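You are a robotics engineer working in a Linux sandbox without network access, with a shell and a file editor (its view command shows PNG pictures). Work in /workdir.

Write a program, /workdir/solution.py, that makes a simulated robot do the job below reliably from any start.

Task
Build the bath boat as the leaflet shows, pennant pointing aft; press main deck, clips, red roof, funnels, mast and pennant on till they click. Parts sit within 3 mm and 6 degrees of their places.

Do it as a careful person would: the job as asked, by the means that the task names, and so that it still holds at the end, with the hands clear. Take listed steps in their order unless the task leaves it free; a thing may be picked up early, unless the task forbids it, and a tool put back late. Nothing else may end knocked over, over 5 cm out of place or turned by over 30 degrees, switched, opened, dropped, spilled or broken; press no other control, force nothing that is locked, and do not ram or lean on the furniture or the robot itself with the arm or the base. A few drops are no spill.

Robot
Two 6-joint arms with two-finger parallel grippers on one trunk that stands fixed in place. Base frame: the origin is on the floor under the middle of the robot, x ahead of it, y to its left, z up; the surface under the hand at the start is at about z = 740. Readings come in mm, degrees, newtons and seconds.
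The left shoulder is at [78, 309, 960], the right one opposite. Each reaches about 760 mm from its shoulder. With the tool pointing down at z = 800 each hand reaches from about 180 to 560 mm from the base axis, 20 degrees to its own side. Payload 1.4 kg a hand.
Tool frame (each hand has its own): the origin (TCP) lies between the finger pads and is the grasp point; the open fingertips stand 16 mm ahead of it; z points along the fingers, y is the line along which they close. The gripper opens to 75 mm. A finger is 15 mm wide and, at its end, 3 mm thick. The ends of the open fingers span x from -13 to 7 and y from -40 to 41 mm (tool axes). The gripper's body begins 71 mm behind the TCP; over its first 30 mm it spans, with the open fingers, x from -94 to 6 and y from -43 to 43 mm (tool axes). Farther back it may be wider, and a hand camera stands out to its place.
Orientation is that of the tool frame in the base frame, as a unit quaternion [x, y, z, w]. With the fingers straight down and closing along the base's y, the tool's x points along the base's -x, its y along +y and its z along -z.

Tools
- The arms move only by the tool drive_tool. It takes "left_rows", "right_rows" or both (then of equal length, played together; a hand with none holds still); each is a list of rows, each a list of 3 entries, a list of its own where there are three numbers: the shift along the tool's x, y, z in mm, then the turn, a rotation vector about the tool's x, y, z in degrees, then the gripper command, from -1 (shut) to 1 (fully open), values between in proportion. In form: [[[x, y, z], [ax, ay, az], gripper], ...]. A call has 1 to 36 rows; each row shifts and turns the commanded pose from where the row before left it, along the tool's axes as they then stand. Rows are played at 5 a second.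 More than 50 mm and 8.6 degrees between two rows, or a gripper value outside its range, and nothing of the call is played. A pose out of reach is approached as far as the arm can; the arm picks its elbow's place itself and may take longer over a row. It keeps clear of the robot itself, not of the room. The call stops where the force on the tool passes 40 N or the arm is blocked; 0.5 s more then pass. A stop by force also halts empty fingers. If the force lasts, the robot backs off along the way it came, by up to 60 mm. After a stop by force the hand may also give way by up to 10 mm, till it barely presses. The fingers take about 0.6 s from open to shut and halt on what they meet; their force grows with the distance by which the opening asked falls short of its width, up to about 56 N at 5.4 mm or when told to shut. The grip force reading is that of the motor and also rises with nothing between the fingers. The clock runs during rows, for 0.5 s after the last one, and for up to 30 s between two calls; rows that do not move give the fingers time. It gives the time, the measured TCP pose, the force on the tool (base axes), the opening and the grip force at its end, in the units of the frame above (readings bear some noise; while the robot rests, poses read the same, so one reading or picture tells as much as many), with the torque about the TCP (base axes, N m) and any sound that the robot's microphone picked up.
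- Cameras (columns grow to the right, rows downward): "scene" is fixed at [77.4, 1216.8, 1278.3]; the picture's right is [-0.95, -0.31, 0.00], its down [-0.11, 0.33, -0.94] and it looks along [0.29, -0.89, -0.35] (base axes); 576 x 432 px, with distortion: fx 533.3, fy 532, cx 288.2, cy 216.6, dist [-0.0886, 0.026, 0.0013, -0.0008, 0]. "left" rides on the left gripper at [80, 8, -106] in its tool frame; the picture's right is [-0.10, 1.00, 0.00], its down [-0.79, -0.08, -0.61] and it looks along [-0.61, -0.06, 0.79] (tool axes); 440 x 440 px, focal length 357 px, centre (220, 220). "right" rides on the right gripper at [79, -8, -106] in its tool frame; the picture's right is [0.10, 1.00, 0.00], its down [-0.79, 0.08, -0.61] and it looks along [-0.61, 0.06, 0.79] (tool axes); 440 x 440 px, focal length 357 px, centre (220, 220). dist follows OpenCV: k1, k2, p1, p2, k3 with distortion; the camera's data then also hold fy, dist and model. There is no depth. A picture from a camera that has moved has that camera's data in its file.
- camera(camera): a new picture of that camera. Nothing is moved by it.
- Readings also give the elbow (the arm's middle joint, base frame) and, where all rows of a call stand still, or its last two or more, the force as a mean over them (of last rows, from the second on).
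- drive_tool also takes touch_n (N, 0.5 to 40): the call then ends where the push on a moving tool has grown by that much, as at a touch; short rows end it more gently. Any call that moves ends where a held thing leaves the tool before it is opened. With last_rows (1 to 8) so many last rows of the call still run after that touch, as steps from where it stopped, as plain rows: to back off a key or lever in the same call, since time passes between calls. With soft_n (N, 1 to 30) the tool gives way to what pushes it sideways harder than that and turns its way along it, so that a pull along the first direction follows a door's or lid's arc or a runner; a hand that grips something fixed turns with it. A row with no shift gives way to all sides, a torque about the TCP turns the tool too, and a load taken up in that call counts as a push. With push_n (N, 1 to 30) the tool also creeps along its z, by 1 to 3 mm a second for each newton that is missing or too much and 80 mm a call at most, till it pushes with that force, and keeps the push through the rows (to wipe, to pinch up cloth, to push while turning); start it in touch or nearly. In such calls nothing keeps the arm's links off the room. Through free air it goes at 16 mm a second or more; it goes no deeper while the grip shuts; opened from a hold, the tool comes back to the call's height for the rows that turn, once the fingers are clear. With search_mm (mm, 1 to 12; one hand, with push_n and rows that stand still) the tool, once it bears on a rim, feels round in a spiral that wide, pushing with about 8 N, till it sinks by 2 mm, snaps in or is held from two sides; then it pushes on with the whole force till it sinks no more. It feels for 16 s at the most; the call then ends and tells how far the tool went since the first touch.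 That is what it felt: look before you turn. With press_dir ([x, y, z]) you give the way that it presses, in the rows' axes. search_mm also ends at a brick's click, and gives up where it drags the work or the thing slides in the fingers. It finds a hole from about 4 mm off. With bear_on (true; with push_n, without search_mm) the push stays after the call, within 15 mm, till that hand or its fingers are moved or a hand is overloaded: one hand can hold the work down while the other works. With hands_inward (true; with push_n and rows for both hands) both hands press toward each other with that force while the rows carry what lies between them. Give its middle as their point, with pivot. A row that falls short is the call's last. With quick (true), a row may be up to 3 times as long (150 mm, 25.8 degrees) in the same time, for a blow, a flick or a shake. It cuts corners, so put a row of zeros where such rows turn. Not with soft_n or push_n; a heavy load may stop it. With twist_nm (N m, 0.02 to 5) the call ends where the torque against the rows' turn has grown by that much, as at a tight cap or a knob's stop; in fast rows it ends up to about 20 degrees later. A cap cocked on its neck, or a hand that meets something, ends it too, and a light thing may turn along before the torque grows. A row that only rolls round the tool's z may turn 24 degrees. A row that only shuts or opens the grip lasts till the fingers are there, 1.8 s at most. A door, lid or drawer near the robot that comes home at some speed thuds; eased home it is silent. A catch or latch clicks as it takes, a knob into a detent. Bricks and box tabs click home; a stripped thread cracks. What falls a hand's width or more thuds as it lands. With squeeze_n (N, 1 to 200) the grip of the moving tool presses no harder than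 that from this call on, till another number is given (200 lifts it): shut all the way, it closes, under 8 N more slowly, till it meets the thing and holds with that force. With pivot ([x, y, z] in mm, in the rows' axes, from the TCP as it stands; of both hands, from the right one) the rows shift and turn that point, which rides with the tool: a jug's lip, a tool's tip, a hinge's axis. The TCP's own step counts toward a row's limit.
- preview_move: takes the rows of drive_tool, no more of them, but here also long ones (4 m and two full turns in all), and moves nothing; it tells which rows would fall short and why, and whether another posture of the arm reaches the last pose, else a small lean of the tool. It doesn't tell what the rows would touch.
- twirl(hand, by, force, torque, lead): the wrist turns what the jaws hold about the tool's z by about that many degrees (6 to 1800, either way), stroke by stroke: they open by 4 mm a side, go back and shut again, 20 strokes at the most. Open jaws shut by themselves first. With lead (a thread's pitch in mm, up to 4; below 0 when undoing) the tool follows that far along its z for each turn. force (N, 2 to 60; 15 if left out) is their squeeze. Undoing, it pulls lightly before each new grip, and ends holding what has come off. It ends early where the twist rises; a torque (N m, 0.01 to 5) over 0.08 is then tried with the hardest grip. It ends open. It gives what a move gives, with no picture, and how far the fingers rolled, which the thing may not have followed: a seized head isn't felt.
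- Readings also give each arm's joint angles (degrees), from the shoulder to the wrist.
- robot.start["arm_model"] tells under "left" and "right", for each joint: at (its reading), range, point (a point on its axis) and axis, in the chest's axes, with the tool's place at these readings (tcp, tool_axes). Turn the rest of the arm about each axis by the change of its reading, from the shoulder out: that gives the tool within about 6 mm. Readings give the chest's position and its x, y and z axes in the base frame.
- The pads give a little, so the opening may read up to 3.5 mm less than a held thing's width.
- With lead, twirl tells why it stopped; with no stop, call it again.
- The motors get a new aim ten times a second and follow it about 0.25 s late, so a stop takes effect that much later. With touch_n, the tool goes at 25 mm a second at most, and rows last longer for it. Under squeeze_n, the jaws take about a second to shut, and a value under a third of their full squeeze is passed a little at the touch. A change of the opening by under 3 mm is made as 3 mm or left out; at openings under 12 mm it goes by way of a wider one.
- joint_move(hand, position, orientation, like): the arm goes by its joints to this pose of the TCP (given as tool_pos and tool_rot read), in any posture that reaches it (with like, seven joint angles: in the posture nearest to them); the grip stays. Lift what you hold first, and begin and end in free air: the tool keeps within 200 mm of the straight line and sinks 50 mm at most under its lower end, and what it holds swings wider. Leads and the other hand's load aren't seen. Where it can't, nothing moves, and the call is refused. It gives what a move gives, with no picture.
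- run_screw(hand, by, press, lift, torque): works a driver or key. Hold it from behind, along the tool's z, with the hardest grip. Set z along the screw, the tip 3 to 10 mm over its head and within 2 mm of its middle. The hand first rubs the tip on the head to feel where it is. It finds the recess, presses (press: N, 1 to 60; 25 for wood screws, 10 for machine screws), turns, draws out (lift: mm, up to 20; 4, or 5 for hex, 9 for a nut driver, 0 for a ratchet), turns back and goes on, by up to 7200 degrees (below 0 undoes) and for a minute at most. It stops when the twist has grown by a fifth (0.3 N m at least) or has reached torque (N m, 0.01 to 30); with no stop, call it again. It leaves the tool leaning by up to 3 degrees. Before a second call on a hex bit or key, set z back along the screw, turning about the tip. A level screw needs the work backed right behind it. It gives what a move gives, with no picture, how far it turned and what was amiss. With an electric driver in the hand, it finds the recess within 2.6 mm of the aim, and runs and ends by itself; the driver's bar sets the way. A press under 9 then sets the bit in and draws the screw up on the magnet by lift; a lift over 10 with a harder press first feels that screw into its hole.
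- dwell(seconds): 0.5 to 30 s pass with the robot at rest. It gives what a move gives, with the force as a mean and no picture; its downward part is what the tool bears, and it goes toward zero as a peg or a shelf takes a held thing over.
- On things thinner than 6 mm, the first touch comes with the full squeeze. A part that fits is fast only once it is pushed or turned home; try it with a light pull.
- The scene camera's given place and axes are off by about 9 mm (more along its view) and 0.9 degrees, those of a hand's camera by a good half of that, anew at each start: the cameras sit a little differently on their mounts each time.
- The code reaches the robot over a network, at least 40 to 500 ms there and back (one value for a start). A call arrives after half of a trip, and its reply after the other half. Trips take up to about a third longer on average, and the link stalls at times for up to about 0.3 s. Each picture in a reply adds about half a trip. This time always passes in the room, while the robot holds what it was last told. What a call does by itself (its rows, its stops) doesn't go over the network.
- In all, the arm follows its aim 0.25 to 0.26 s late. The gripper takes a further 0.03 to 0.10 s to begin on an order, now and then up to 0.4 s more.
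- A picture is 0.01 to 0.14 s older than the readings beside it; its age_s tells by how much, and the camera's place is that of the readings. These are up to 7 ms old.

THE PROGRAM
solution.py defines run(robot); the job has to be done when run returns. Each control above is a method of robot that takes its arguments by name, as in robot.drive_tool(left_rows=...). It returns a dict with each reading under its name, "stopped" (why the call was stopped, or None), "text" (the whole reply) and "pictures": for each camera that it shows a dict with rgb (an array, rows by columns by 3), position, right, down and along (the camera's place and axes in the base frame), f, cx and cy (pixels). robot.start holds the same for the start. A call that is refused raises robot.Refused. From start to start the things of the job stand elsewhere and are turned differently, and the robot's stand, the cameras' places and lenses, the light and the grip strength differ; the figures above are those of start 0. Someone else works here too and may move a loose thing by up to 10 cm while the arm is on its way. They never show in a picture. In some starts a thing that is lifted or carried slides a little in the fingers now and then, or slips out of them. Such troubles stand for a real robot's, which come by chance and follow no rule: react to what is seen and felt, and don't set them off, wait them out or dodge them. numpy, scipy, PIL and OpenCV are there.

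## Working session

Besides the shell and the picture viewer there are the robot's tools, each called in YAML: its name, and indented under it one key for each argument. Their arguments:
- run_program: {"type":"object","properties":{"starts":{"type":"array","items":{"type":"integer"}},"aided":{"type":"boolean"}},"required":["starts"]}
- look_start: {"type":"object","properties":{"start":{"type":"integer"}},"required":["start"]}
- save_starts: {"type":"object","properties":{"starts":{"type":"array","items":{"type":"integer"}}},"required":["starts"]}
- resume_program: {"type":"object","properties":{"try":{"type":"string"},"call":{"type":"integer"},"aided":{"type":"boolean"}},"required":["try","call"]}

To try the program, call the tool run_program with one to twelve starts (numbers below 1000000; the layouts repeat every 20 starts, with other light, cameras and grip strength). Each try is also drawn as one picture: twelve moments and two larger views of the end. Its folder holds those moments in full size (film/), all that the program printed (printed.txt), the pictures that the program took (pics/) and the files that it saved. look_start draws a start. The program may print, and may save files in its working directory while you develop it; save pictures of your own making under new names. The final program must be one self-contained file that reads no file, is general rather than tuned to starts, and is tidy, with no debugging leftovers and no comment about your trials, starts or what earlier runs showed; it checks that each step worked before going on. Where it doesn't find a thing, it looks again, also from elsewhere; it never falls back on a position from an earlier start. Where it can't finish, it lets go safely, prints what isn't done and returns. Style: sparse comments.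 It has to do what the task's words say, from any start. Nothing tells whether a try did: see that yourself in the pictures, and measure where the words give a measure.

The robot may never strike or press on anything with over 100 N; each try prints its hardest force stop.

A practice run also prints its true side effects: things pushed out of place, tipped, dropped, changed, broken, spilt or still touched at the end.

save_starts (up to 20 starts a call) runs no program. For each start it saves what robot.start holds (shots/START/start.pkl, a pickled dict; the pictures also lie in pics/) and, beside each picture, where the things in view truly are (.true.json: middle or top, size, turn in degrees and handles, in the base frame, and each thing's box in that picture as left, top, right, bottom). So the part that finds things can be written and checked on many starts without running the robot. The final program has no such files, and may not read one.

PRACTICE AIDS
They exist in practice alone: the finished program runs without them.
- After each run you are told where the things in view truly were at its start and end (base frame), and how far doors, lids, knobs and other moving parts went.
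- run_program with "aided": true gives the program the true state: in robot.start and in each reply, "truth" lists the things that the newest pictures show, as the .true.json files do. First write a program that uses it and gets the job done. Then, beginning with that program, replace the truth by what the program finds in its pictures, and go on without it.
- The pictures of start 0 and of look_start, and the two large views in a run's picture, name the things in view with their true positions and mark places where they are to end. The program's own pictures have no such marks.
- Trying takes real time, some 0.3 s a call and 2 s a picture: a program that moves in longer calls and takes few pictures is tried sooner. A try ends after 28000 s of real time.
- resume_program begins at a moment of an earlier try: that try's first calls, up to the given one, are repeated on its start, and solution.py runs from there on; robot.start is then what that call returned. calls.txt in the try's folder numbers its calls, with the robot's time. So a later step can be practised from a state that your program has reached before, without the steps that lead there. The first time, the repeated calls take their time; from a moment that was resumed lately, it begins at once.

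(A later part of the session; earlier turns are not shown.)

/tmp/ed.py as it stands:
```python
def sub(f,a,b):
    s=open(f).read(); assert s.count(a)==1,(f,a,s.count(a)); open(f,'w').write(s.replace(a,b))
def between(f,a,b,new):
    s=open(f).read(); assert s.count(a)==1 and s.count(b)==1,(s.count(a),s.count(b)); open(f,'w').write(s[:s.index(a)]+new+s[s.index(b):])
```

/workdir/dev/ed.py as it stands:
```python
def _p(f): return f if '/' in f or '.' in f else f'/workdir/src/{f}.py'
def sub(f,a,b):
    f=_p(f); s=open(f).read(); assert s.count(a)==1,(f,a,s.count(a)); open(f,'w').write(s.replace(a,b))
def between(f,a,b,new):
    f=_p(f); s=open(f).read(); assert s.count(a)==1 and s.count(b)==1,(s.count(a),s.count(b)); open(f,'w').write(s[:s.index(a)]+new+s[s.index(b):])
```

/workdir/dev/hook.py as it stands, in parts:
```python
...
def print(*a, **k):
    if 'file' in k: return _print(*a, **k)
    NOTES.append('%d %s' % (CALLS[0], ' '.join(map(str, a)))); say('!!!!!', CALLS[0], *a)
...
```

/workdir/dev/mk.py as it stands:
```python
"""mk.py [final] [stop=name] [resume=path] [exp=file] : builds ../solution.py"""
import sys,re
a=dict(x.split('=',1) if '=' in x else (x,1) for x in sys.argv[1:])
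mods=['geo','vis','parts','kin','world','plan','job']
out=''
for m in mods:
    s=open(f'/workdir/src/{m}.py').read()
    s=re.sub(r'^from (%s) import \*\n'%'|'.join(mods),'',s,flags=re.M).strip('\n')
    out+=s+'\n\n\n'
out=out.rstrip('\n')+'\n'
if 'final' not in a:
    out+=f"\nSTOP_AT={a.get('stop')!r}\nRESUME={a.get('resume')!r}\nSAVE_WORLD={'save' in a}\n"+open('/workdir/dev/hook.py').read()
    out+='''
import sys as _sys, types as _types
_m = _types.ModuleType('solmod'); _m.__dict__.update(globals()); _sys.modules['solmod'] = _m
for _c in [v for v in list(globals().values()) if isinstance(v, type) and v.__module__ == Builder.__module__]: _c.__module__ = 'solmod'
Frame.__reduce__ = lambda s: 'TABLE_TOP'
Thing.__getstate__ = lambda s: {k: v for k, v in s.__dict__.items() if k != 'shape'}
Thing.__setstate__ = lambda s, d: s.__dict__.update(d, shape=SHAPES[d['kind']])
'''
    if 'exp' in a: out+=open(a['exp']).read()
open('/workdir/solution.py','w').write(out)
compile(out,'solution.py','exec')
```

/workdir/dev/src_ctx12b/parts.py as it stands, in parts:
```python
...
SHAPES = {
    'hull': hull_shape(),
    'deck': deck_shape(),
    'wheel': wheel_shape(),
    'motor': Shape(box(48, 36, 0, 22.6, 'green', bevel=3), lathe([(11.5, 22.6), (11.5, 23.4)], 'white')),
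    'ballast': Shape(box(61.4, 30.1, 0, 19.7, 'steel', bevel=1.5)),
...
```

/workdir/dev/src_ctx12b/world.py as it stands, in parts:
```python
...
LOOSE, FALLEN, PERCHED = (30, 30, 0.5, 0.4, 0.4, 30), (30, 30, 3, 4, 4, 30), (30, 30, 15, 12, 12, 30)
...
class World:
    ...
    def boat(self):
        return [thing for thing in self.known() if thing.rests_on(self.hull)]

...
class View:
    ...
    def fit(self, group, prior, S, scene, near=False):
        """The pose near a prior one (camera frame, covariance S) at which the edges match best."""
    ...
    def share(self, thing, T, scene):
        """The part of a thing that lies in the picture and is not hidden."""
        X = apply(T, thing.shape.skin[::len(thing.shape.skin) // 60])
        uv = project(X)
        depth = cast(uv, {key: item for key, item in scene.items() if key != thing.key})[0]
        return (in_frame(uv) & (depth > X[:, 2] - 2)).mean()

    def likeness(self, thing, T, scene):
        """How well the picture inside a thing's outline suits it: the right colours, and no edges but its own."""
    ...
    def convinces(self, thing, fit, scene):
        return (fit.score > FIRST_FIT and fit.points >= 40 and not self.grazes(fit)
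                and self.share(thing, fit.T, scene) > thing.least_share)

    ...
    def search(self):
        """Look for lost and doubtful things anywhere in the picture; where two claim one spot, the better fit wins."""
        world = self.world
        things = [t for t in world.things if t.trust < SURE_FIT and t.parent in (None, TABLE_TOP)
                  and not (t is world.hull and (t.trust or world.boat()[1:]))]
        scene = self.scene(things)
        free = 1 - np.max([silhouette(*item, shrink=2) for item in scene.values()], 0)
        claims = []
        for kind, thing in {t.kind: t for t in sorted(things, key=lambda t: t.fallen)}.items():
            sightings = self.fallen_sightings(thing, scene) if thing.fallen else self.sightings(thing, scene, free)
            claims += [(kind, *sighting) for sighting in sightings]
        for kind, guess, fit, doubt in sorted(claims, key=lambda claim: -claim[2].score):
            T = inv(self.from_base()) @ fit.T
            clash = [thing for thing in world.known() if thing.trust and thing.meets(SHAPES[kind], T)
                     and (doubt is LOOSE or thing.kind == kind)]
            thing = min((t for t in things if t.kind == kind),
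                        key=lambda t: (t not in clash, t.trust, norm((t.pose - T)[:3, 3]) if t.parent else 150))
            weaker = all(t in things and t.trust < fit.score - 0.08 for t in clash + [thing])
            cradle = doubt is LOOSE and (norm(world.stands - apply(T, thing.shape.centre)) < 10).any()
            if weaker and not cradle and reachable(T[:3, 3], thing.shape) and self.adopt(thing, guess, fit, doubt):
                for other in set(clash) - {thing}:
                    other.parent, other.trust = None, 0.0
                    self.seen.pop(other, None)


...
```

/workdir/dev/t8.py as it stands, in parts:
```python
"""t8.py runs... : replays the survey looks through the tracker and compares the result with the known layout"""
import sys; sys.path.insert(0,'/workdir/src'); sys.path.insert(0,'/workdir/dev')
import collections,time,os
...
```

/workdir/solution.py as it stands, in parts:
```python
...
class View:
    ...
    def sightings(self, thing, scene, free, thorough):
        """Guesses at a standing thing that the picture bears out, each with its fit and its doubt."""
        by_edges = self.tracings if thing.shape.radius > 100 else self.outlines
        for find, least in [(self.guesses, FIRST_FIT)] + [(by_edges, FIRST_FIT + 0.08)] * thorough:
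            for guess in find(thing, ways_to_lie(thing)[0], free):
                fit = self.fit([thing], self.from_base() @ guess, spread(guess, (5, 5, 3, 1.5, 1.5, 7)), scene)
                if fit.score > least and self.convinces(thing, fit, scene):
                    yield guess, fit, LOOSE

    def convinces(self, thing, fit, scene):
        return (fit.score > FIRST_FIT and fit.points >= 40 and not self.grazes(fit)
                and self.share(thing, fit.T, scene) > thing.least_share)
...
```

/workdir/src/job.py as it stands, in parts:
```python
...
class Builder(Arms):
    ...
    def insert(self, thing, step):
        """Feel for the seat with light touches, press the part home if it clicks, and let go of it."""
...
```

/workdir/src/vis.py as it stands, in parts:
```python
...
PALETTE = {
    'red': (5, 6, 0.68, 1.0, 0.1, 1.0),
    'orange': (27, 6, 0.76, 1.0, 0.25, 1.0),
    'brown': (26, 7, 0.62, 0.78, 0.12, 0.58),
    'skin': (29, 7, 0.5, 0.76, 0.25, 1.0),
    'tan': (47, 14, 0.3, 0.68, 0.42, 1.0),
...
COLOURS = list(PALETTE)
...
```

```bash
cd /workdir; export OMP_NUM_THREADS=1 OPENBLAS_NUM_THREADS=1; grep -n "grey\|COLOURS" src/*.py | head -20; python3 - <<'E'
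import sys; sys.path.insert(0,'/workdir/dev')
from ed import *
sub('world',"""                if fit.score > least and self.convinces(thing, fit, scene):
                    yield guess, fit, LOOSE
""","""                if fit.score > least and self.convinces(thing, fit, scene):
                    fit.score *= min(self.share(thing, fit.T, scene) + 0.15, 1)
                    if COLOURS[thing.shape.colours[0]] != 'grey' or self.likeness(thing, fit.T, scene) > 0.58:
                        yield guess, fit, LOOSE
""")
sub('world',"(t.trust or world.boat()[1:]))]","(t.trust > 0.6 or world.boat()[1:]))]")
E
time python3 dev/t8.py 060; time python3 dev/t8.py 015
```

```text
src/vis.py:21:COLOURS = list(PALETTE)
src/vis.py:36:                tris += [(base + np.array([face[0], a, b]), normal, COLOURS.index(colour))
src/vis.py:195:        tint[[COLOURS.index('white'), COLOURS.index('steel')]] *= 1 - 0.8 * tint[-1] * (v > 0.25)
src/vis.py:204:            self.maybe[COLOURS.index(shiny)] = np.maximum(self.maybe[COLOURS.index(shiny)], least)
src/world.py:371:        use = (np.abs(depth - X[:, 2]) < 2) & (colour != COLOURS.index('tan'))
blue sailor    ok   7 (min 0.70 p50 0.81) miss  1 60_96
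cabin          ok   6 (min 0.74 p50 0.91) miss  2 60_1049 60_96
clip           ok  15 (min 0.69 p50 0.87) miss  1 60_1021 FALSE 60_1021 0.70 [524. 378.] -163
deck           ok   7 (min 0.77 p50 0.86) miss  1 60_96
green sailor   ok   6 (min 0.69 p50 0.80) miss  2 60_1021 60_1049
motor          ok   7 (min 0.78 p50 0.85) miss  1 60_96
miss 8 false 1 ok 160 cpu/run 18, misses of trusted 0.00 err p50/90/max [4.  5.7 6.8] trust 0.822
miss 0 false 0 ok 252 cpu/run 14, misses of trusted 0.00 err p50/90/max [ 4.2  6.5 10.5] trust 0.827
real	1m22.146s
user	2m19.267s
sys	0m2.401s

real	1m24.817s
user	2m40.783s
sys	0m2.774s
```

```bash
cd /workdir; export OMP_NUM_THREADS=1 OPENBLAS_NUM_THREADS=1; sed -n 1,30p src/vis.py; sed -n 165,292p src/vis.py; grep -n "ballast\|clip" src/parts.py; python3 dev/t8.py 060_start1021 v=1
```

```text
from geo import *

# Hue and its tolerance in degrees, then the ranges of saturation and of value.
PALETTE = {
    'red': (5, 6, 0.68, 1.0, 0.1, 1.0),
    'orange': (27, 6, 0.76, 1.0, 0.25, 1.0),
    'brown': (26, 7, 0.62, 0.78, 0.12, 0.58),
    'skin': (29, 7, 0.5, 0.76, 0.25, 1.0),
    'tan': (47, 14, 0.3, 0.68, 0.42, 1.0),
    'yellow': (47, 8, 0.7, 1.0, 0.2, 1.0),
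    'green': (131, 14, 0.47, 0.8, 0.12, 1.0),
    'blue': (213, 11, 0.6, 1.0, 0.12, 1.0),
    'glass': (198, 22, 0.3, 0.9, 0.1, 0.7),
    'pink': (338, 12, 0.48, 0.78, 0.2, 1.0),
    'white': (0, 180, 0.0, 0.25, 0.48, 1.0),
    'steel': (0, 180, 0.0, 0.22, 0.3, 1.0),
    'black': (0, 180, 0.0, 0.4, 0.0, 0.3),
    'finger': (0, 180, 0.0, 1.0, 0.0, 0.34),
    'tray': (130, 16, 0.24, 0.4, 0.25, 1.0),
}
COLOURS = list(PALETTE)
FOCAL, MIDDLE, SIDE = 356.8, 219.5, 440
GAMMA, DARK = 1.5, 0.12


class Shape:
    """Triangles and edges of a union of solids."""

    def __init__(self, *solids):
        points, tris, edges = [], [], []

def warmth_of(rgb):
    """Log ratios of red to blue on the pale green trays: their median tells the colour cast."""
    image = cv2.GaussianBlur(rgb.astype(np.float32) / 255, (0, 0), 1.5)[::4, ::4].copy()
    h, s, v = hsv(image)
    tray = image[(abs(h - 125) < 45) & (abs(s - 0.32) < 0.13) & (abs(v - 0.6) < 0.28)]
    return np.log(tray[:, 0] / tray[:, 2]) + 0.04


def brightness(colours):
    """What a step in colour is measured against; highlights count less, as the camera flattens them."""
    return (norm(colours) + DARK) * np.clip(2.4 - 2 * np.abs(colours.mean(-1)) ** (1 / GAMMA), 0.45, 1)


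class Picture:
    def __init__(self, rgb, warmth=0.0):
        image = rgb.astype(np.float32) / 255
        self.image = image ** GAMMA
        image = cv2.GaussianBlur(image, (0, 0), 0.7)
        gains = np.exp(np.float32([-0.5, 0, 0.5]) * np.float32(warmth) * (1 - image.min(2, keepdims=True) ** 10))
        balanced = np.minimum(image * gains, 1)
        h, s, v = hsv(np.where(image > 0.97, balanced.max(2, keepdims=True), balanced))

        def within(x, low, high, soft):
            return np.exp(-0.5 * (np.maximum(np.maximum(low - x, x - high), 0) / soft) ** 2)

        tint = np.array([within(wrap(h - hue), -span, span, 4) * within(s, s0, s1, 0.045)
                         for hue, span, s0, s1, _, _ in PALETTE.values()])
        glare = within(v, 0.55, 1, 0.06) * np.array([within(wrap(h - hue), -span - 6, span, 4) * (s < s1) * (s0 > 0.45)
                                                     for hue, span, s0, s1, _, _ in PALETTE.values()])
        tint[[COLOURS.index('white'), COLOURS.index('steel')]] *= 1 - 0.8 * tint[-1] * (v > 0.25)
        self.like = tint * [within(v, v0, v1, 0.06) for *_, v0, v1 in PALETTE.values()]
        shaded = tint * [within(v, v0 / 2, v1, 0.06) for *_, v0, v1 in PALETTE.values()]
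        burnt = within(v, 0.98, 1, 0.02) * [np.maximum(within(wrap(h - hue), -span - 15, span + 15, 4) * (s > 0.25),
                                                       (s < 0.4) * (s0 < 0.45)) * (s < s1 + 0.1) * (v1 == 1)
                                            for hue, span, s0, s1, _, v1 in PALETTE.values()]
        self.maybe = np.max([self.like, 0.8 * shaded, 0.45 * glare, 0.75 * burnt], 0)
        self.maybe = np.maximum(self.maybe, 0.7 * within(v, 0, 0.14, 0.05))
        for shiny, least in ('steel', 0.6), ('black', 0.6 * within(s, 0, 0.2, 0.045)):
            self.maybe[COLOURS.index(shiny)] = np.maximum(self.maybe[COLOURS.index(shiny)], least)
        soft = cv2.GaussianBlur(self.image, (0, 0), 1.3)
        gx, gy = (cv2.Sobel(soft, cv2.CV_32F, *d) / 4 / brightness(soft)[..., None] for d in ((1, 0), (0, 1)))
        self.tensor = np.stack([(gx * gx).sum(2), 2 * (gx * gy).sum(2), (gy * gy).sum(2)], -1)

    def grain(self, uv, free):
        """The directions of the edges, as doubled angles, in a view that is redrawn from these pixels."""
        uv = uv.astype(np.float32)
        view = cv2.remap(cv2.GaussianBlur(self.image, (0, 0), 1), uv, None, cv2.INTER_LINEAR)
        shows = cv2.erode(cv2.remap(free, uv / 2, None, cv2.INTER_NEAREST), np.ones((5, 5), np.uint8))
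        gx, gy = (cv2.Sobel(view, cv2.CV_32F, *d) / 4 / brightness(view)[..., None] for d in ((1, 0), (0, 1)))
        weight = shows / ((gx * gx + gy * gy).sum(2) + 0.05 ** 2)
        doubled = np.dstack([(gy * gy - gx * gx).sum(2), -2 * (gx * gy).sum(2)])
        return cv2.GaussianBlur(doubled * weight[..., None], (0, 0), 1.2)

    def sides(self, s, inside, outside):
        """How well the colours at these places suit the two sides of each edge."""
        def suits(uv, own, other):
            x, y = np.moveaxis(np.clip(np.round(uv), 0, SIDE - 1).astype(int), -1, 0)
            return np.where(own < 0, 1 - 0.7 * self.like[other, y, x], self.maybe[own, y, x])

        inner, outer = s['inner'][:, None], s['outer'][:, None]
        return (0.2 + 0.8 * suits(inside, inner, outer)) * (0.2 + 0.8 * suits(outside, outer, inner))

    def match(self, s, uv, reach):
        """Offset to the most fitting edge along each normal, and how good that edge is."""
        k = np.arange(-reach - 2, reach + 2.01, 0.5)
        line = uv[:, None] + k[:, None] * s['n'][:, None]
        across = (s['n'][:, ::-1] * [1, -1])[:, None]
        profile = sum(cv2.remap(self.image, (line + o * across).astype(np.float32), None, cv2.INTER_CUBIC,
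                                borderMode=cv2.BORDER_REPLICATE) for o in (-1, 0, 1)) / 3
        change = profile[:, 5:-3] - profile[:, 3:-5]
        slope = norm(change)
        contrast = slope / brightness(profile[:, 4:-4])
        shaded = (s['inner'] == s['outer']) & (np.abs(s['rise']) > 0.5)
        wrong_way = shaded[:, None] & (change.sum(2) * s['rise'][:, None] < 0)
        good = np.minimum(contrast / 0.1, np.sqrt(contrast / 0.1)) * self.sides(s, line[:, :-8], line[:, 8:])
        good *= np.where(wrong_way, 0.3, 1.0)
        k = k[4:-4]
        peak = (slope[:, 1:-1] >= slope[:, :-2]) & (slope[:, 1:-1] > slope[:, 2:])
        score = peak * (good * np.exp(-0.5 * (k / (0.7 * reach)) ** 2))[:, 1:-1]
        i, j = np.arange(len(uv)), score.argmax(1) + 1
        left, top, right = slope[i, j - 1], slope[i, j], slope[i, j + 1]
        fine = np.clip(0.5 * (left - right) / np.minimum(left - 2 * top + right, -1e-6), -1, 1)
        return k[j] + 0.5 * fine, np.minimum(good[i, j], 1.0) * peak[i, j - 1]

    def agreement(self, s, uv):
        """How well the edges lie over real ones, for many layouts uv[point, layout] at once."""
        x, y = np.moveaxis(np.clip(np.round(uv), 0, SIDE - 1).astype(int), -1, 0)
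        nx, ny = s['n'].T
        edge = np.einsum('ijk,ik->ij', self.tensor[y, x], np.c_[nx * nx, nx * ny, ny * ny].astype(np.float32))
        step = 2.5 * s['n'][:, None]
        return (np.minimum(np.sqrt(np.abs(edge)) / 0.12, 1) * self.sides(s, uv - step, uv + step)).mean(0)


def strokes(starts, ends, size):
    """Lines drawn as a grain."""
    drawing = np.zeros((size, size, 2), np.float32)
    for a, b, (x, y) in zip(np.round(starts).astype(int), np.round(ends).astype(int), unit(ends - starts)):
        cv2.line(drawing, a, b, (x * x - y * y, 2 * x * y))
    return drawing


def edge_terms(s, T, offset, weight, is_round=False):
    """Normal equations for a small move of a thing in its own frame, allowing for a common bias of its edges."""
    X = apply(T, s['P'])
    G = np.c_[s['n'], -(s['n'] * X[:, :2]).sum(1) / X[:, 2]] * FOCAL / X[:, 2:] @ T[:3, :3]
    J = np.c_[G, np.radians(np.cross(s['P'], G)) * [1, 1, not is_round], s['n'], s['outline']]
    H, g = J.T @ (J * weight[:, None]), J.T @ (weight * offset)
    K = H[:6, 6:] @ np.linalg.inv(H[6:, 6:] + np.diag([40, 40, 12]))
    H, g = H[:6, :6] - K @ H[6:, :6], g[:6] - K @ g[6:]
    limit = np.linalg.inv(np.eye(6) + H * np.repeat([0.1, 0.07], 3) ** 2)
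    return limit @ H, limit @ g


def edge_weight(offset, strength, reach):
    scale = 0.35 * reach
    return 0.3 * (strength / (1 + (offset / scale) ** 2) / scale) ** 2


def silhouette(shape, T, colour=None, shrink=1):
    V = apply(T, shape.V)[shape.tris]
    front = ((shape.normals @ T[:3, :3].T * V[:, 0]).sum(1) < 0) & (V[..., 2].min(1) > 10)
    if colour is not None:
        front &= shape.colours == colour
    mask = np.zeros((SIDE // shrink, SIDE // shrink), np.uint8)
    for corners in np.round(((project(V[front]) + 0.5) / shrink - 0.5) * 8).astype(np.int32):
        cv2.fillConvexPoly(mask, corners, 1, shift=3)
    return mask
72:    'ballast': Shape(box(61.4, 30.1, 0, 19.7, 'steel', bevel=1.5)),
73:    'clip': Shape(box(25.4, 11.9, 7.3, 17, 'black', bevel=1.2), box(7.8, 9.4, 0, 7.3, 'black')),
96:            'wheel': 180, 'motor': 180, 'ballast': 180, 'clip': 180, 'cabin': 180}
99:STAND_HEIGHT = {'hull': TABLE, 'wheel': 774.4, 'clip': 747.0}
105:    ('ballast', 'ballast', 'hull', (33, 0, 5), 7, False),
108:    ('port clip', 'clip', 'hull', (-127.9, 40, 34.5), 8.5, True),
109:    ('starboard clip', 'clip', 'hull', (-127.9, -40, 34.5), 8.5, True),
132:    'ballast': [((0, 0, 10), 61.4, ALONG), ((0, 0, 10), 30.1, ACROSS)],
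135:    'clip': [((0, y, z), 25.4, ALONG) for z, y in ((10, 0), (10, 3.5), (10, -3.5), (12.5, 5), (12.5, -5))],
155:    'ballast': [((0, 0, 10), width, axis) for axis, width in enumerate((61.4, 30.1, 19.7))],
158:    'clip': [((0, 0, 12), width, axis) for axis, width in enumerate((25.4, 11.9))],
6 crown:92 mast :91 funne:86 orang:78 blue :79 penna:76 roof :95 life :66 wheel:81 balla:73 MISS []
7 mast :85 wheel:81 roof :94 life :82 funne:85 sun d:92 clip :46 MISS []
8 sun d:92 mast :82 wheel:92 funne:84 funne:84 roof :89 MISS []
9 sun d:92 mast :92 orang:86 funne:88 penna:57 funne:89 crown:91 roof :83 life :51 crown:93 MISS []
10 cabin:92 motor:87 clip :87 balla:82 deck :89 MISS []
11 deck :90 cabin:91 MISS []
12 deck :84 clip :90 MISS []
13 deck :91 motor:87 cabin:89 balla:74 clip :86 clip :75 wheel:78 hull :84 MISS []
14 hull :75 funne:95 funne:90 MISS []
clip           ok   1 (min 0.87 p50 0.87) miss  1 60_1021 FALSE 60_1021 0.70 [524. 378.] -163
green sailor   ok   0 (min 0.00 p50 0.00) miss  1 60_1021
miss 2 false 1 ok 19 cpu/run 16, misses of trusted 0.00 err p50/90/max [3.6 4.2 4.3] trust 0.830
```

```bash
cd /workdir; export OMP_NUM_THREADS=1 OPENBLAS_NUM_THREADS=1; python3 - <<'E'
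import sys; sys.path.insert(0,'/workdir/dev')
from ed import *
sub('world',"""                    if COLOURS[thing.shape.colours[0]] != 'grey' or self.likeness(thing, fit.T, scene) > 0.58:
""","""                    if COLOURS[thing.shape.colours[0]] not in DRAB or self.likeness(thing, fit.T, scene) > 0.58:
""")
sub('vis',"COLOURS = list(PALETTE)\n","COLOURS, DRAB = list(PALETTE), ('steel', 'black')\n")
E
cat dev/v.py | head -40; python3 - <<'E'
import sys; sys.path.insert(0,'/workdir/src')
from job import *
print({k:COLOURS[s.colours[0]] for k,s in SHAPES.items()})
E
python3 dev/t8.py 060_start1021 v=1; python3 dev/v.py 060_start1021 10 12 13
```

```text
"""v.py run looks... [s=size] [c=cols] [z=x,y,half] [raw] : montage of logged looks"""
import sys; sys.path.insert(0,'/workdir/src'); sys.path.insert(0,'/workdir/dev')
import pickle,glob
from dbg import *
o=dict(x.split('=') if '=' in x else (x,1) for x in sys.argv[2:] if not x[0].isdigit()); ids=[]
for x in sys.argv[2:]:
    if x[0].isdigit(): ids+=list(range(int(x.split('-')[0]),int(x.split('-')[-1])+1))
L=load_log(sys.argv[1]); ims=[]
crop=tuple(map(int,o['z'].split(','))) if 'z' in o else None
for i in ids:
    l=L[i]; rgb=cv2.imdecode(l['rgb'],1); scene={}
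    if 'C' in l and 'raw' not in o: scene={'gripper':(gripper_shape(l['opening']),inv(l['mount'])),**{k:(SHAPES[kind],inv(l['C'])@T) for k,(kind,T) in l['things'].items()}}
    size=int(o.get('s',380)); im=draw_scene(scene,rgb,max(1,round(size/(2*crop[2] if crop else 440))),l.get('seen',()),l.get('missed',()),crop)
    im=cv2.resize(im,(size,size),interpolation=cv2.INTER_AREA); cv2.putText(im,str(i),(4,18),0,.6,(255,255,0),2); ims.append(im)
montage(ims,int(o.get('c',4)),'/tmp/m.png')
{'hull': 'red', 'deck': 'tan', 'wheel': 'yellow', 'motor': 'green', 'ballast': 'steel', 'clip': 'black', 'cabin': 'white', 'sun deck': 'blue', 'life ring': 'orange', 'wheelhouse': 'white', 'roof': 'red', 'orange sailor': 'orange', 'green sailor': 'green', 'blue sailor': 'blue', 'mast': 'brown', 'funnel': 'yellow', 'pennant': 'pink', 'crown': 'black'}
6 crown:92 mast :91 funne:86 orang:78 blue :79 penna:76 roof :95 life :66 wheel:81 balla:73 MISS []
7 mast :85 wheel:81 roof :94 life :82 funne:85 sun d:92 MISS []
8 sun d:92 mast :82 wheel:92 funne:84 funne:83 roof :89 MISS []
9 sun d:92 mast :92 orang:86 funne:88 penna:58 funne:88 crown:91 roof :84 life :51 crown:93 MISS []
10 cabin:92 motor:87 clip :87 balla:82 deck :89 clip :70 MISS []
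11 deck :90 cabin:91 clip :41 MISS []
12 deck :84 clip :91 MISS []
13 deck :91 motor:87 cabin:90 balla:75 clip :68 clip :86 wheel:79 hull :85 MISS []
14 hull :75 funne:95 funne:91 MISS []
clip           ok   1 (min 0.87 p50 0.87) miss  1 60_1021 FALSE 60_1021 0.58 [525. 388.] -51
green sailor   ok   0 (min 0.00 p50 0.00) miss  1 60_1021
miss 2 false 1 ok 19 cpu/run 17, misses of trusted 0.00 err p50/90/max [3.5 4.4 4.5] trust 0.830
```

View /tmp/m.png

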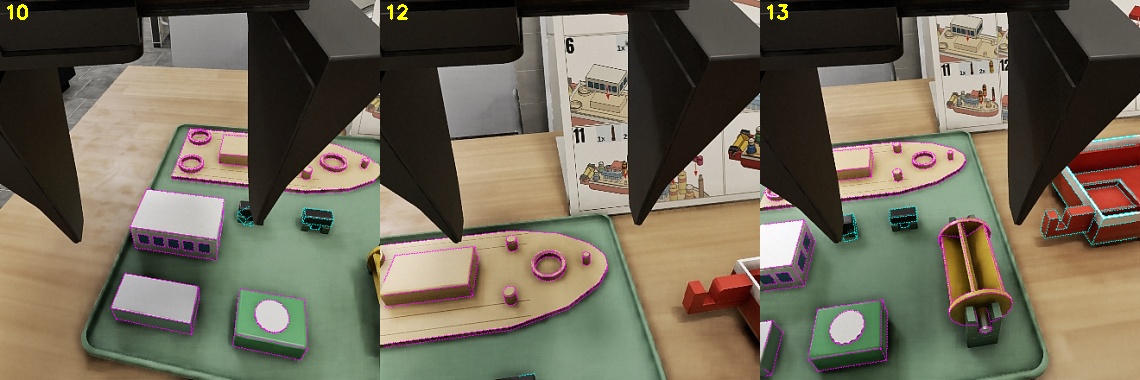

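```bash
cd /workdir; export OMP_NUM_THREADS=1 OPENBLAS_NUM_THREADS=1; python3 dev/t8.py 060; python3 dev/t8.py 015; python3 dev/mk.py
```

```text
blue sailor    ok   7 (min 0.70 p50 0.81) miss  1 60_96
cabin          ok   6 (min 0.74 p50 0.91) miss  2 60_1049 60_96
clip           ok  14 (min 0.76 p50 0.88) miss  2 60_1021 60_96 FALSE 60_1021 0.58 [525. 388.] -51
deck           ok   7 (min 0.77 p50 0.86) miss  1 60_96
green sailor   ok   6 (min 0.69 p50 0.80) miss  2 60_1021 60_1049
motor          ok   7 (min 0.78 p50 0.85) miss  1 60_96
miss 9 false 1 ok 159 cpu/run 18, misses of trusted 0.00 err p50/90/max [4.1 5.8 6.5] trust 0.823
miss 0 false 0 ok 252 cpu/run 13, misses of trusted 0.00 err p50/90/max [4.2 6.3 9.5] trust 0.828
```

run_program:
  starts: [96,1049,1005,1021,1040,1038,1029,9]

```text
start 96: the program ran to its end; ended at 1276 s after 698 calls; force stops 0; side effects: none; picture: runs/061_start96/film.png
truly, at the start (base frame, mm): boat hull middle [518.0, 57.0, 762.0], turned -90.0 degrees; ballast weight middle [405.0, 449.0, 755.0], turned -89.0 degrees; clockwork motor middle [406.0, 364.0, 757.0], turned -89.0 degrees; paddle wheel middle [434.0, 272.0, 775.0], turned -89.0 degrees; saloon cabin middle [482.0, 450.0, 760.0], turned -89.0 degrees; sun deck middle [634.0, -169.0, 757.0], turned -89.0 degrees; wheelhouse middle [635.0, -264.0, 758.0], turned -89.0 degrees; life ring middle [561.0, -339.0, 749.0], turned -89.0 degrees; funnel crown middle [484.0, -150.0, 752.0], turned -89.0 degrees; funnel crown middle [484.0, -210.0, 752.0], turned -89.0 degrees; blue sailor middle [413.0, -331.0, 767.0], turned -89.0 degrees; green sailor middle [412.0, -161.0, 767.0], turned -89.0 degrees; orange sailor middle [412.0, -246.0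, 767.0], turned -89.0 degrees; boat deck middle [610.0, 365.0, 755.0], turned -89.0 degrees; axle clip middle [513.0, 385.0, 756.0], turned -89.0 degrees; axle clip middle [513.0, 325.0, 756.0], turned -89.0 degrees
truly, at the end (base frame, mm): boat hull middle [358.0, 53.0, 762.0], turned -90.0 degrees; paddle wheel middle [358.0, 181.0, 770.0], turned -90.0 degrees; saloon cabin middle [359.0, 63.0, 794.0], turned -90.0 degrees; sun deck middle [359.0, 64.0, 816.0], turned -90.0 degrees; wheelhouse middle [360.0, 43.0, 829.0], turned -90.0 degrees; life ring middle [359.0, 85.0, 820.0], turned -89.0 degrees; funnel crown middle [331.0, -2.0, 842.0], turned -90.0 degrees; funnel crown middle [387.0, -2.0, 842.0], turned -90.0 degrees; blue sailor middle [330.0, 129.0, 801.0], turned -91.0 degrees; green sailor middle [386.0, 130.0, 801.0], turned -90.0 degrees; orange sailor middle [359.0, -33.0, 801.0], turned -89.0 degrees; boat deck middle [358.0, 32.0, 785.0], turned -90.0 degrees; axle clip middle [398.0, 181.0, 784.0], turned -89.0 degrees; axle clip middle [318.0, 180.0, 784.0], turned -90.0 degrees; wheelhouse roof middle [360.0, 43.0, 843.0], turned -90.0 degrees; funnel middle [331.0, -1.0, 812.0], turned -89.0 degrees
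100 slip ballast [-0.7  0.1  1.1  0.1  5.7  0.1]
114 off ballast [ 1.4 -1.6  1.4 -0.6  0.4  0.2]
237 slip clip [-1.7  0.  -0.3  0.  -2.9  0. ]
698 The boat is built.
named 21 calls 698 looks 203 real 1781 cpu 398

start 1049: the program ran to its end; ended at 1256 s after 715 calls; force stops 0; side effects: none; picture: runs/061_start1049/film.png
truly, at the start (base frame, mm): boat hull middle [555.0, 66.0, 762.0], turned -87.0 degrees; ballast weight middle [423.0, 450.0, 755.0], turned -90.0 degrees; clockwork motor middle [423.0, 365.0, 757.0], turned -90.0 degrees; paddle wheel middle [450.0, 272.0, 775.0], turned -90.0 degrees; saloon cabin middle [500.0, 450.0, 760.0], turned -90.0 degrees; sun deck middle [645.0, -170.0, 757.0], turned -90.0 degrees; wheelhouse middle [645.0, -265.0, 758.0], turned -90.0 degrees; life ring middle [570.0, -340.0, 749.0], turned -90.0 degrees; funnel crown middle [495.0, -150.0, 752.0], turned -90.0 degrees; funnel crown middle [495.0, -210.0, 752.0], turned -90.0 degrees; blue sailor middle [423.0, -330.0, 767.0], turned -90.0 degrees; green sailor middle [423.0, -160.0, 767.0], turned -90.0 degrees; orange sailor middle [423.0, -245.0, 767.0], turned -90.0 degrees; boat deck middle [627.0, 363.0, 755.0], turned -90.0 degrees; axle clip middle [530.0, 385.0, 756.0], turned -90.0 degrees; axle clip middle [530.0, 325.0, 756.0], turned -90.0 degrees
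truly, at the end (base frame, mm): boat hull middle [370.0, 45.0, 762.0], turned -88.0 degrees; paddle wheel middle [366.0, 172.0, 770.0], turned -88.0 degrees; saloon cabin middle [370.0, 55.0, 794.0], turned -89.0 degrees; sun deck middle [371.0, 56.0, 816.0], turned -89.0 degrees; wheelhouse middle [372.0, 36.0, 829.0], turned -89.0 degrees; life ring middle [370.0, 78.0, 820.0], turned -85.0 degrees; funnel crown middle [344.0, -11.0, 842.0], turned -88.0 degrees; funnel crown middle [400.0, -9.0, 842.0], turned -88.0 degrees; blue sailor middle [340.0, 120.0, 801.0], turned -89.0 degrees; green sailor middle [396.0, 122.0, 801.0], turned -89.0 degrees; orange sailor middle [373.0, -41.0, 801.0], turned -88.0 degrees; boat deck middle [371.0, 24.0, 785.0], turned -88.0 degrees; axle clip middle [406.0, 174.0, 784.0], turned -88.0 degrees; axle clip middle [326.0, 171.0, 784.0], turned -88.0 degrees; wheelhouse roof middle [372.0, 36.0, 843.0], turned -89.0 degrees; funnel middle [344.0, -11.0, 812.0], turned -89.0 degrees
59 slip motor [-0.3 -0.2  0.8  0.2  3.1  0.4]
466 slip green sailor [-2.6  0.2  1.9 -0.4 -0.4  0.2]
715 The boat is built.
named 21 calls 715 looks 204 real 1653 cpu 251

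start 1005: the program ran to its end; ended at 938 s after 633 calls; force stops 0; side effects: none; picture: runs/061_start1005/film.png
truly, at the start (base frame, mm): boat hull middle [515.0, 51.0, 762.0], turned -92.0 degrees; ballast weight middle [423.0, 450.0, 755.0], turned -90.0 degrees; clockwork motor middle [423.0, 365.0, 757.0], turned -90.0 degrees; paddle wheel middle [450.0, 272.0, 775.0], turned -90.0 degrees; saloon cabin middle [500.0, 450.0, 760.0], turned -90.0 degrees; sun deck middle [645.0, -170.0, 757.0], turned -90.0 degrees; wheelhouse middle [645.0, -265.0, 758.0], turned -90.0 degrees; life ring middle [570.0, -340.0, 749.0], turned -90.0 degrees; funnel crown middle [495.0, -150.0, 752.0], turned -90.0 degrees; funnel crown middle [495.0, -210.0, 752.0], turned -90.0 degrees; green sailor middle [423.0, -160.0, 767.0], turned -90.0 degrees; orange sailor middle [423.0, -245.0, 767.0], turned -90.0 degrees; boat deck middle [627.0, 363.0, 755.0], turned -90.0 degrees; axle clip middle [530.0, 385.0, 756.0], turned -90.0 degrees; axle clip middle [530.0, 325.0, 756.0], turned -90.0 degrees; wheelhouse roof middle [645.0, -340.0, 751.0], turned -90.0 degrees
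truly, at the end (base frame, mm): boat hull middle [366.0, 48.0, 762.0], turned -90.0 degrees; paddle wheel middle [365.0, 175.0, 770.0], turned -90.0 degrees; saloon cabin middle [366.0, 59.0, 794.0], turned -90.0 degrees; sun deck middle [366.0, 60.0, 816.0], turned -90.0 degrees; wheelhouse middle [366.0, 40.0, 829.0], turned -90.0 degrees; life ring middle [366.0, 81.0, 820.0], turned -89.0 degrees; funnel crown middle [338.0, -7.0, 842.0], turned -90.0 degrees; funnel crown middle [394.0, -6.0, 842.0], turned -89.0 degrees; blue sailor middle [338.0, 124.0, 801.0], turned -90.0 degrees; green sailor middle [394.0, 125.0, 801.0], turned -90.0 degrees; orange sailor middle [366.0, -38.0, 801.0], turned -90.0 degrees; boat deck middle [366.0, 27.0, 785.0], turned -90.0 degrees; axle clip middle [325.0, 176.0, 784.0], turned -90.0 degrees; axle clip middle [405.0, 176.0, 784.0], turned -89.0 degrees; wheelhouse roof middle [366.0, 40.0, 843.0], turned -90.0 degrees; funnel middle [338.0, -6.0, 812.0], turned -90.0 degrees
36 Trouble: the hull is not where it was
633 The boat is built.
named 21 calls 633 looks 187 real 1356 cpu 231

start 1021: the program ran to its end; ended at 1078 s after 722 calls; force stops 0; side effects: none; picture: runs/061_start1021/film.png
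truly, at the start (base frame, mm): boat hull middle [532.0, 59.0, 762.0], turned -88.0 degrees; ballast weight middle [423.0, 450.0, 755.0], turned -90.0 degrees; clockwork motor middle [423.0, 365.0, 757.0], turned -90.0 degrees; paddle wheel middle [450.0, 272.0, 775.0], turned -90.0 degrees; saloon cabin middle [500.0, 450.0, 760.0], turned -90.0 degrees; sun deck middle [645.0, -170.0, 757.0], turned -90.0 degrees; wheelhouse middle [645.0, -265.0, 758.0], turned -90.0 degrees; life ring middle [570.0, -340.0, 749.0], turned -90.0 degrees; funnel crown middle [495.0, -150.0, 752.0], turned -90.0 degrees; funnel crown middle [495.0, -210.0, 752.0], turned -90.0 degrees; blue sailor middle [423.0, -330.0, 767.0], turned -90.0 degrees; green sailor middle [423.0, -160.0, 767.0], turned -90.0 degrees; orange sailor middle [423.0, -245.0, 767.0], turned -90.0 degrees; boat deck middle [627.0, 363.0, 755.0], turned -90.0 degrees; axle clip middle [530.0, 385.0, 756.0], turned -90.0 degrees; axle clip middle [530.0, 325.0, 756.0], turned -90.0 degrees
truly, at the end (base frame, mm): boat hull middle [357.0, 49.0, 762.0], turned -89.0 degrees; paddle wheel middle [354.0, 176.0, 770.0], turned -89.0 degrees; saloon cabin middle [358.0, 60.0, 794.0], turned -89.0 degrees; sun deck middle [358.0, 60.0, 816.0], turned -89.0 degrees; wheelhouse middle [359.0, 41.0, 829.0], turned -89.0 degrees; life ring middle [357.0, 83.0, 820.0], turned -89.0 degrees; funnel crown middle [330.0, -6.0, 842.0], turned -89.0 degrees; funnel crown middle [386.0, -5.0, 842.0], turned -89.0 degrees; blue sailor middle [328.0, 125.0, 801.0], turned -90.0 degrees; green sailor middle [384.0, 126.0, 801.0], turned -89.0 degrees; orange sailor middle [359.0, -37.0, 801.0], turned -90.0 degrees; boat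 deck middle [357.0, 28.0, 785.0], turned -89.0 degrees; axle clip middle [315.0, 176.0, 784.0], turned -90.0 degrees; axle clip middle [395.0, 177.0, 784.0], turned -88.0 degrees; wheelhouse roof middle [359.0, 41.0, 843.0], turned -89.0 degrees; funnel middle [330.0, -6.0, 812.0], turned -89.0 degrees
51 moved ['clip 6[ 6.8  8.3  0. ]']
722 The boat is built.
named 21 calls 722 looks 212 real 1501 cpu 243

start 1040: the program ran to its end; ended at 1035 s after 617 calls; force stops 0; side effects: none; picture: runs/061_start1040/film.png
truly, at the start (base frame, mm): boat hull middle [522.0, 53.0, 762.0], turned -91.0 degrees; ballast weight middle [423.0, 450.0, 755.0], turned -90.0 degrees; clockwork motor middle [423.0, 365.0, 757.0], turned -90.0 degrees; paddle wheel middle [450.0, 272.0, 775.0], turned -90.0 degrees; saloon cabin middle [500.0, 450.0, 760.0], turned -90.0 degrees; sun deck middle [645.0, -170.0, 757.0], turned -90.0 degrees; wheelhouse middle [645.0, -265.0, 758.0], turned -90.0 degrees; life ring middle [570.0, -340.0, 749.0], turned -90.0 degrees; funnel crown middle [495.0, -150.0, 752.0], turned -90.0 degrees; funnel crown middle [495.0, -210.0, 752.0], turned -90.0 degrees; blue sailor middle [423.0, -330.0, 767.0], turned -90.0 degrees; green sailor middle [423.0, -160.0, 767.0], turned -90.0 degrees; orange sailor middle [423.0, -245.0, 767.0], turned -90.0 degrees; boat deck middle [627.0, 363.0, 755.0], turned -90.0 degrees; axle clip middle [530.0, 385.0, 756.0], turned -90.0 degrees; axle clip middle [530.0, 325.0, 756.0], turned -90.0 degrees
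truly, at the end (base frame, mm): boat hull middle [354.0, 47.0, 762.0], turned -90.0 degrees; paddle wheel middle [355.0, 175.0, 770.0], turned -90.0 degrees; saloon cabin middle [355.0, 59.0, 794.0], turned -90.0 degrees; sun deck middle [356.0, 59.0, 816.0], turned -90.0 degrees; wheelhouse middle [356.0, 40.0, 829.0], turned -90.0 degrees; life ring middle [355.0, 81.0, 820.0], turned -86.0 degrees; funnel crown middle [327.0, -7.0, 842.0], turned -88.0 degrees; funnel crown middle [383.0, -7.0, 842.0], turned -90.0 degrees; blue sailor middle [327.0, 124.0, 801.0], turned -91.0 degrees; green sailor middle [383.0, 124.0, 801.0], turned -90.0 degrees; orange sailor middle [354.0, -39.0, 801.0], turned -89.0 degrees; boat deck middle [354.0, 26.0, 785.0], turned -90.0 degrees; axle clip middle [314.0, 175.0, 784.0], turned -90.0 degrees; axle clip middle [394.0, 175.0, 784.0], turned -89.0 degrees; wheelhouse roof middle [356.0, 40.0, 843.0], turned -91.0 degrees; funnel middle [326.0, -7.0, 812.0], turned -90.0 degrees
617 The boat is built.
named 21 calls 617 looks 184 real 1418 cpu 203

start 1038: the program ran to its end; ended at 1028 s after 727 calls; force stops 0; side effects: none; picture: runs/061_start1038/film.png
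truly, at the start (base frame, mm): boat hull middle [514.0, 57.0, 762.0], turned -86.0 degrees; ballast weight middle [438.0, 450.0, 755.0], turned -91.0 degrees; clockwork motor middle [437.0, 365.0, 757.0], turned -91.0 degrees; paddle wheel middle [463.0, 272.0, 775.0], turned -91.0 degrees; saloon cabin middle [515.0, 449.0, 760.0], turned -91.0 degrees; sun deck middle [653.0, -173.0, 757.0], turned -91.0 degrees; wheelhouse middle [652.0, -268.0, 758.0], turned -91.0 degrees; life ring middle [577.0, -342.0, 749.0], turned -91.0 degrees; funnel crown middle [504.0, -151.0, 752.0], turned -91.0 degrees; funnel crown middle [503.0, -211.0, 752.0], turned -91.0 degrees; blue sailor middle [429.0, -331.0, 767.0], turned -91.0 degrees; green sailor middle [431.0, -161.0, 767.0], turned -91.0 degrees; orange sailor middle [430.0, -246.0, 767.0], turned -91.0 degrees; boat deck middle [641.0, 361.0, 755.0], turned -91.0 degrees; axle clip middle [544.0, 383.0, 756.0], turned -91.0 degrees; axle clip middle [544.0, 323.0, 756.0], turned -91.0 degrees
truly, at the end (base frame, mm): boat hull middle [376.0, 46.0, 762.0], turned -91.0 degrees; paddle wheel middle [378.0, 174.0, 770.0], turned -90.0 degrees; saloon cabin middle [376.0, 56.0, 794.0], turned -91.0 degrees; sun deck middle [376.0, 57.0, 816.0], turned -91.0 degrees; wheelhouse middle [376.0, 37.0, 829.0], turned -90.0 degrees; life ring middle [376.0, 79.0, 820.0], turned -91.0 degrees; funnel crown middle [347.0, -8.0, 842.0], turned -91.0 degrees; funnel crown middle [403.0, -9.0, 842.0], turned -91.0 degrees; blue sailor middle [349.0, 123.0, 801.0], turned -94.0 degrees; green sailor middle [405.0, 122.0, 801.0], turned -91.0 degrees; orange sailor middle [375.0, -40.0, 801.0], turned -92.0 degrees; boat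 deck middle [375.0, 25.0, 785.0], turned -91.0 degrees; axle clip middle [417.0, 173.0, 784.0], turned -90.0 degrees; axle clip middle [337.0, 174.0, 784.0], turned -90.0 degrees; wheelhouse roof middle [376.0, 37.0, 843.0], turned -91.0 degrees; funnel middle [347.0, -8.0, 812.0], turned -92.0 degrees
297 slip sun deck [ 0.5  0.  -0.7  0.6  2.9  0.2]
727 The boat is built.
named 21 calls 727 looks 192 real 1486 cpu 224

start 1029: the program ran to its end; ended at 1055 s after 705 calls; force stops 0; side effects: none; picture: runs/061_start1029/film.png
truly, at the start (base frame, mm): boat hull middle [555.0, 66.0, 762.0], turned -87.0 degrees; ballast weight middle [423.0, 450.0, 755.0], turned -90.0 degrees; clockwork motor middle [423.0, 365.0, 757.0], turned -90.0 degrees; paddle wheel middle [450.0, 272.0, 775.0], turned -90.0 degrees; saloon cabin middle [500.0, 450.0, 760.0], turned -90.0 degrees; sun deck middle [645.0, -170.0, 757.0], turned -90.0 degrees; wheelhouse middle [645.0, -265.0, 758.0], turned -90.0 degrees; life ring middle [570.0, -340.0, 749.0], turned -90.0 degrees; funnel crown middle [495.0, -150.0, 752.0], turned -90.0 degrees; funnel crown middle [495.0, -210.0, 752.0], turned -90.0 degrees; blue sailor middle [423.0, -330.0, 767.0], turned -90.0 degrees; green sailor middle [423.0, -160.0, 767.0], turned -90.0 degrees; orange sailor middle [423.0, -245.0, 767.0], turned -90.0 degrees; boat deck middle [627.0, 363.0, 755.0], turned -90.0 degrees; axle clip middle [530.0, 385.0, 756.0], turned -90.0 degrees; axle clip middle [530.0, 325.0, 756.0], turned -90.0 degrees
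truly, at the end (base frame, mm): boat hull middle [365.0, 44.0, 762.0], turned -89.0 degrees; paddle wheel middle [364.0, 171.0, 770.0], turned -89.0 degrees; saloon cabin middle [365.0, 54.0, 794.0], turned -88.0 degrees; sun deck middle [365.0, 54.0, 816.0], turned -88.0 degrees; wheelhouse middle [366.0, 34.0, 829.0], turned -88.0 degrees; life ring middle [364.0, 76.0, 820.0], turned -81.0 degrees; funnel crown middle [337.0, -12.0, 842.0], turned -90.0 degrees; funnel crown middle [394.0, -11.0, 842.0], turned -89.0 degrees; blue sailor middle [337.0, 120.0, 801.0], turned -91.0 degrees; green sailor middle [392.0, 120.0, 801.0], turned -88.0 degrees; orange sailor middle [365.0, -43.0, 801.0], turned -89.0 degrees; boat deck middle [365.0, 23.0, 785.0], turned -89.0 degrees; axle clip middle [323.0, 171.0, 784.0], turned -89.0 degrees; axle clip middle [403.0, 172.0, 784.0], turned -89.0 degrees; wheelhouse roof middle [366.0, 34.0, 843.0], turned -89.0 degrees; funnel middle [337.0, -11.0, 812.0], turned -90.0 degrees
705 The boat is built.
named 21 calls 705 looks 192 real 1501 cpu 235

start 9: the program ran to its end; ended at 884 s after 633 calls; force stops 0; side effects: none; picture: runs/061_start9/film.png
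truly, at the start (base frame, mm): boat hull middle [555.0, 66.0, 762.0], turned -87.0 degrees; ballast weight middle [423.0, 450.0, 755.0], turned -90.0 degrees; clockwork motor middle [423.0, 365.0, 757.0], turned -90.0 degrees; paddle wheel middle [450.0, 272.0, 775.0], turned -90.0 degrees; saloon cabin middle [500.0, 450.0, 760.0], turned -90.0 degrees; sun deck middle [645.0, -170.0, 757.0], turned -90.0 degrees; wheelhouse middle [645.0, -265.0, 758.0], turned -90.0 degrees; life ring middle [570.0, -340.0, 749.0], turned -90.0 degrees; funnel crown middle [495.0, -150.0, 752.0], turned -90.0 degrees; funnel crown middle [495.0, -210.0, 752.0], turned -90.0 degrees; blue sailor middle [423.0, -330.0, 767.0], turned -90.0 degrees; green sailor middle [423.0, -160.0, 767.0], turned -90.0 degrees; orange sailor middle [423.0, -245.0, 767.0], turned -90.0 degrees; boat deck middle [627.0, 363.0, 755.0], turned -90.0 degrees; axle clip middle [530.0, 385.0, 756.0], turned -90.0 degrees; axle clip middle [530.0, 325.0, 756.0], turned -90.0 degrees
truly, at the end (base frame, mm): boat hull middle [364.0, 45.0, 762.0], turned -89.0 degrees; paddle wheel middle [362.0, 172.0, 770.0], turned -89.0 degrees; saloon cabin middle [364.0, 56.0, 794.0], turned -89.0 degrees; sun deck middle [365.0, 56.0, 816.0], turned -89.0 degrees; wheelhouse middle [365.0, 37.0, 829.0], turned -89.0 degrees; life ring middle [364.0, 78.0, 820.0], turned -89.0 degrees; funnel crown middle [336.0, -10.0, 842.0], turned -88.0 degrees; funnel crown middle [393.0, -9.0, 842.0], turned -89.0 degrees; blue sailor middle [335.0, 121.0, 801.0], turned -89.0 degrees; green sailor middle [390.0, 122.0, 801.0], turned -89.0 degrees; orange sailor middle [365.0, -41.0, 801.0], turned -88.0 degrees;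 boat deck middle [364.0, 24.0, 785.0], turned -89.0 degrees; axle clip middle [321.0, 172.0, 784.0], turned -89.0 degrees; axle clip middle [401.0, 173.0, 784.0], turned -88.0 degrees; wheelhouse roof middle [365.0, 37.0, 843.0], turned -89.0 degrees; funnel middle [337.0, -10.0, 812.0], turned -89.0 degrees
633 The boat is built.
named 21 calls 633 looks 184 real 1231 cpu 173
```

```bash
cd /workdir; export OMP_NUM_THREADS=1 OPENBLAS_NUM_THREADS=1; python3 dev/mk.py final; python3 dev/tidy.py; cp solution.py dev/final_062.py; rm -rf dev/src_ctx13a; cp -r src dev/src_ctx13a; wc -l solution.py; head -30 solution.py; tail -8 solution.py; df -h /workdir | tail -1
```

```text
unused ['_', '__contains__', 'run']
keys ['_rows'] 2075 lines
2074 solution.py
from collections import namedtuple
from contextlib import suppress
from copy import copy
from functools import cached_property
from itertools import product

import cv2
import numpy as np
from scipy.spatial import ConvexHull, cKDTree
from scipy.spatial.transform import Rotation


def rot(axis, degrees):
    return Rotation.from_euler(axis, degrees, degrees=True).as_matrix()


def pose(R=None, p=(0, 0, 0)):
    T = np.eye(4)
    T[:3, 3] = p
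    if R is not None:
        T[:3, :3] = R
    return T


def at(x=0.0, y=0.0, z=0.0, yaw=0.0):
    return pose(rot('z', yaw), (x, y, z))


def inv(T):
    return pose(T[:3, :3].T, -T[:3, :3].T @ T[:3, 3])
        for hand in self.hands:
            self.persist(self.calibrate, hand)
        self.persist(self.survey)
        self.assemble()


def run(robot):
    Builder(robot).build()
/dev/vda        252G   16G   66G  20% /
```

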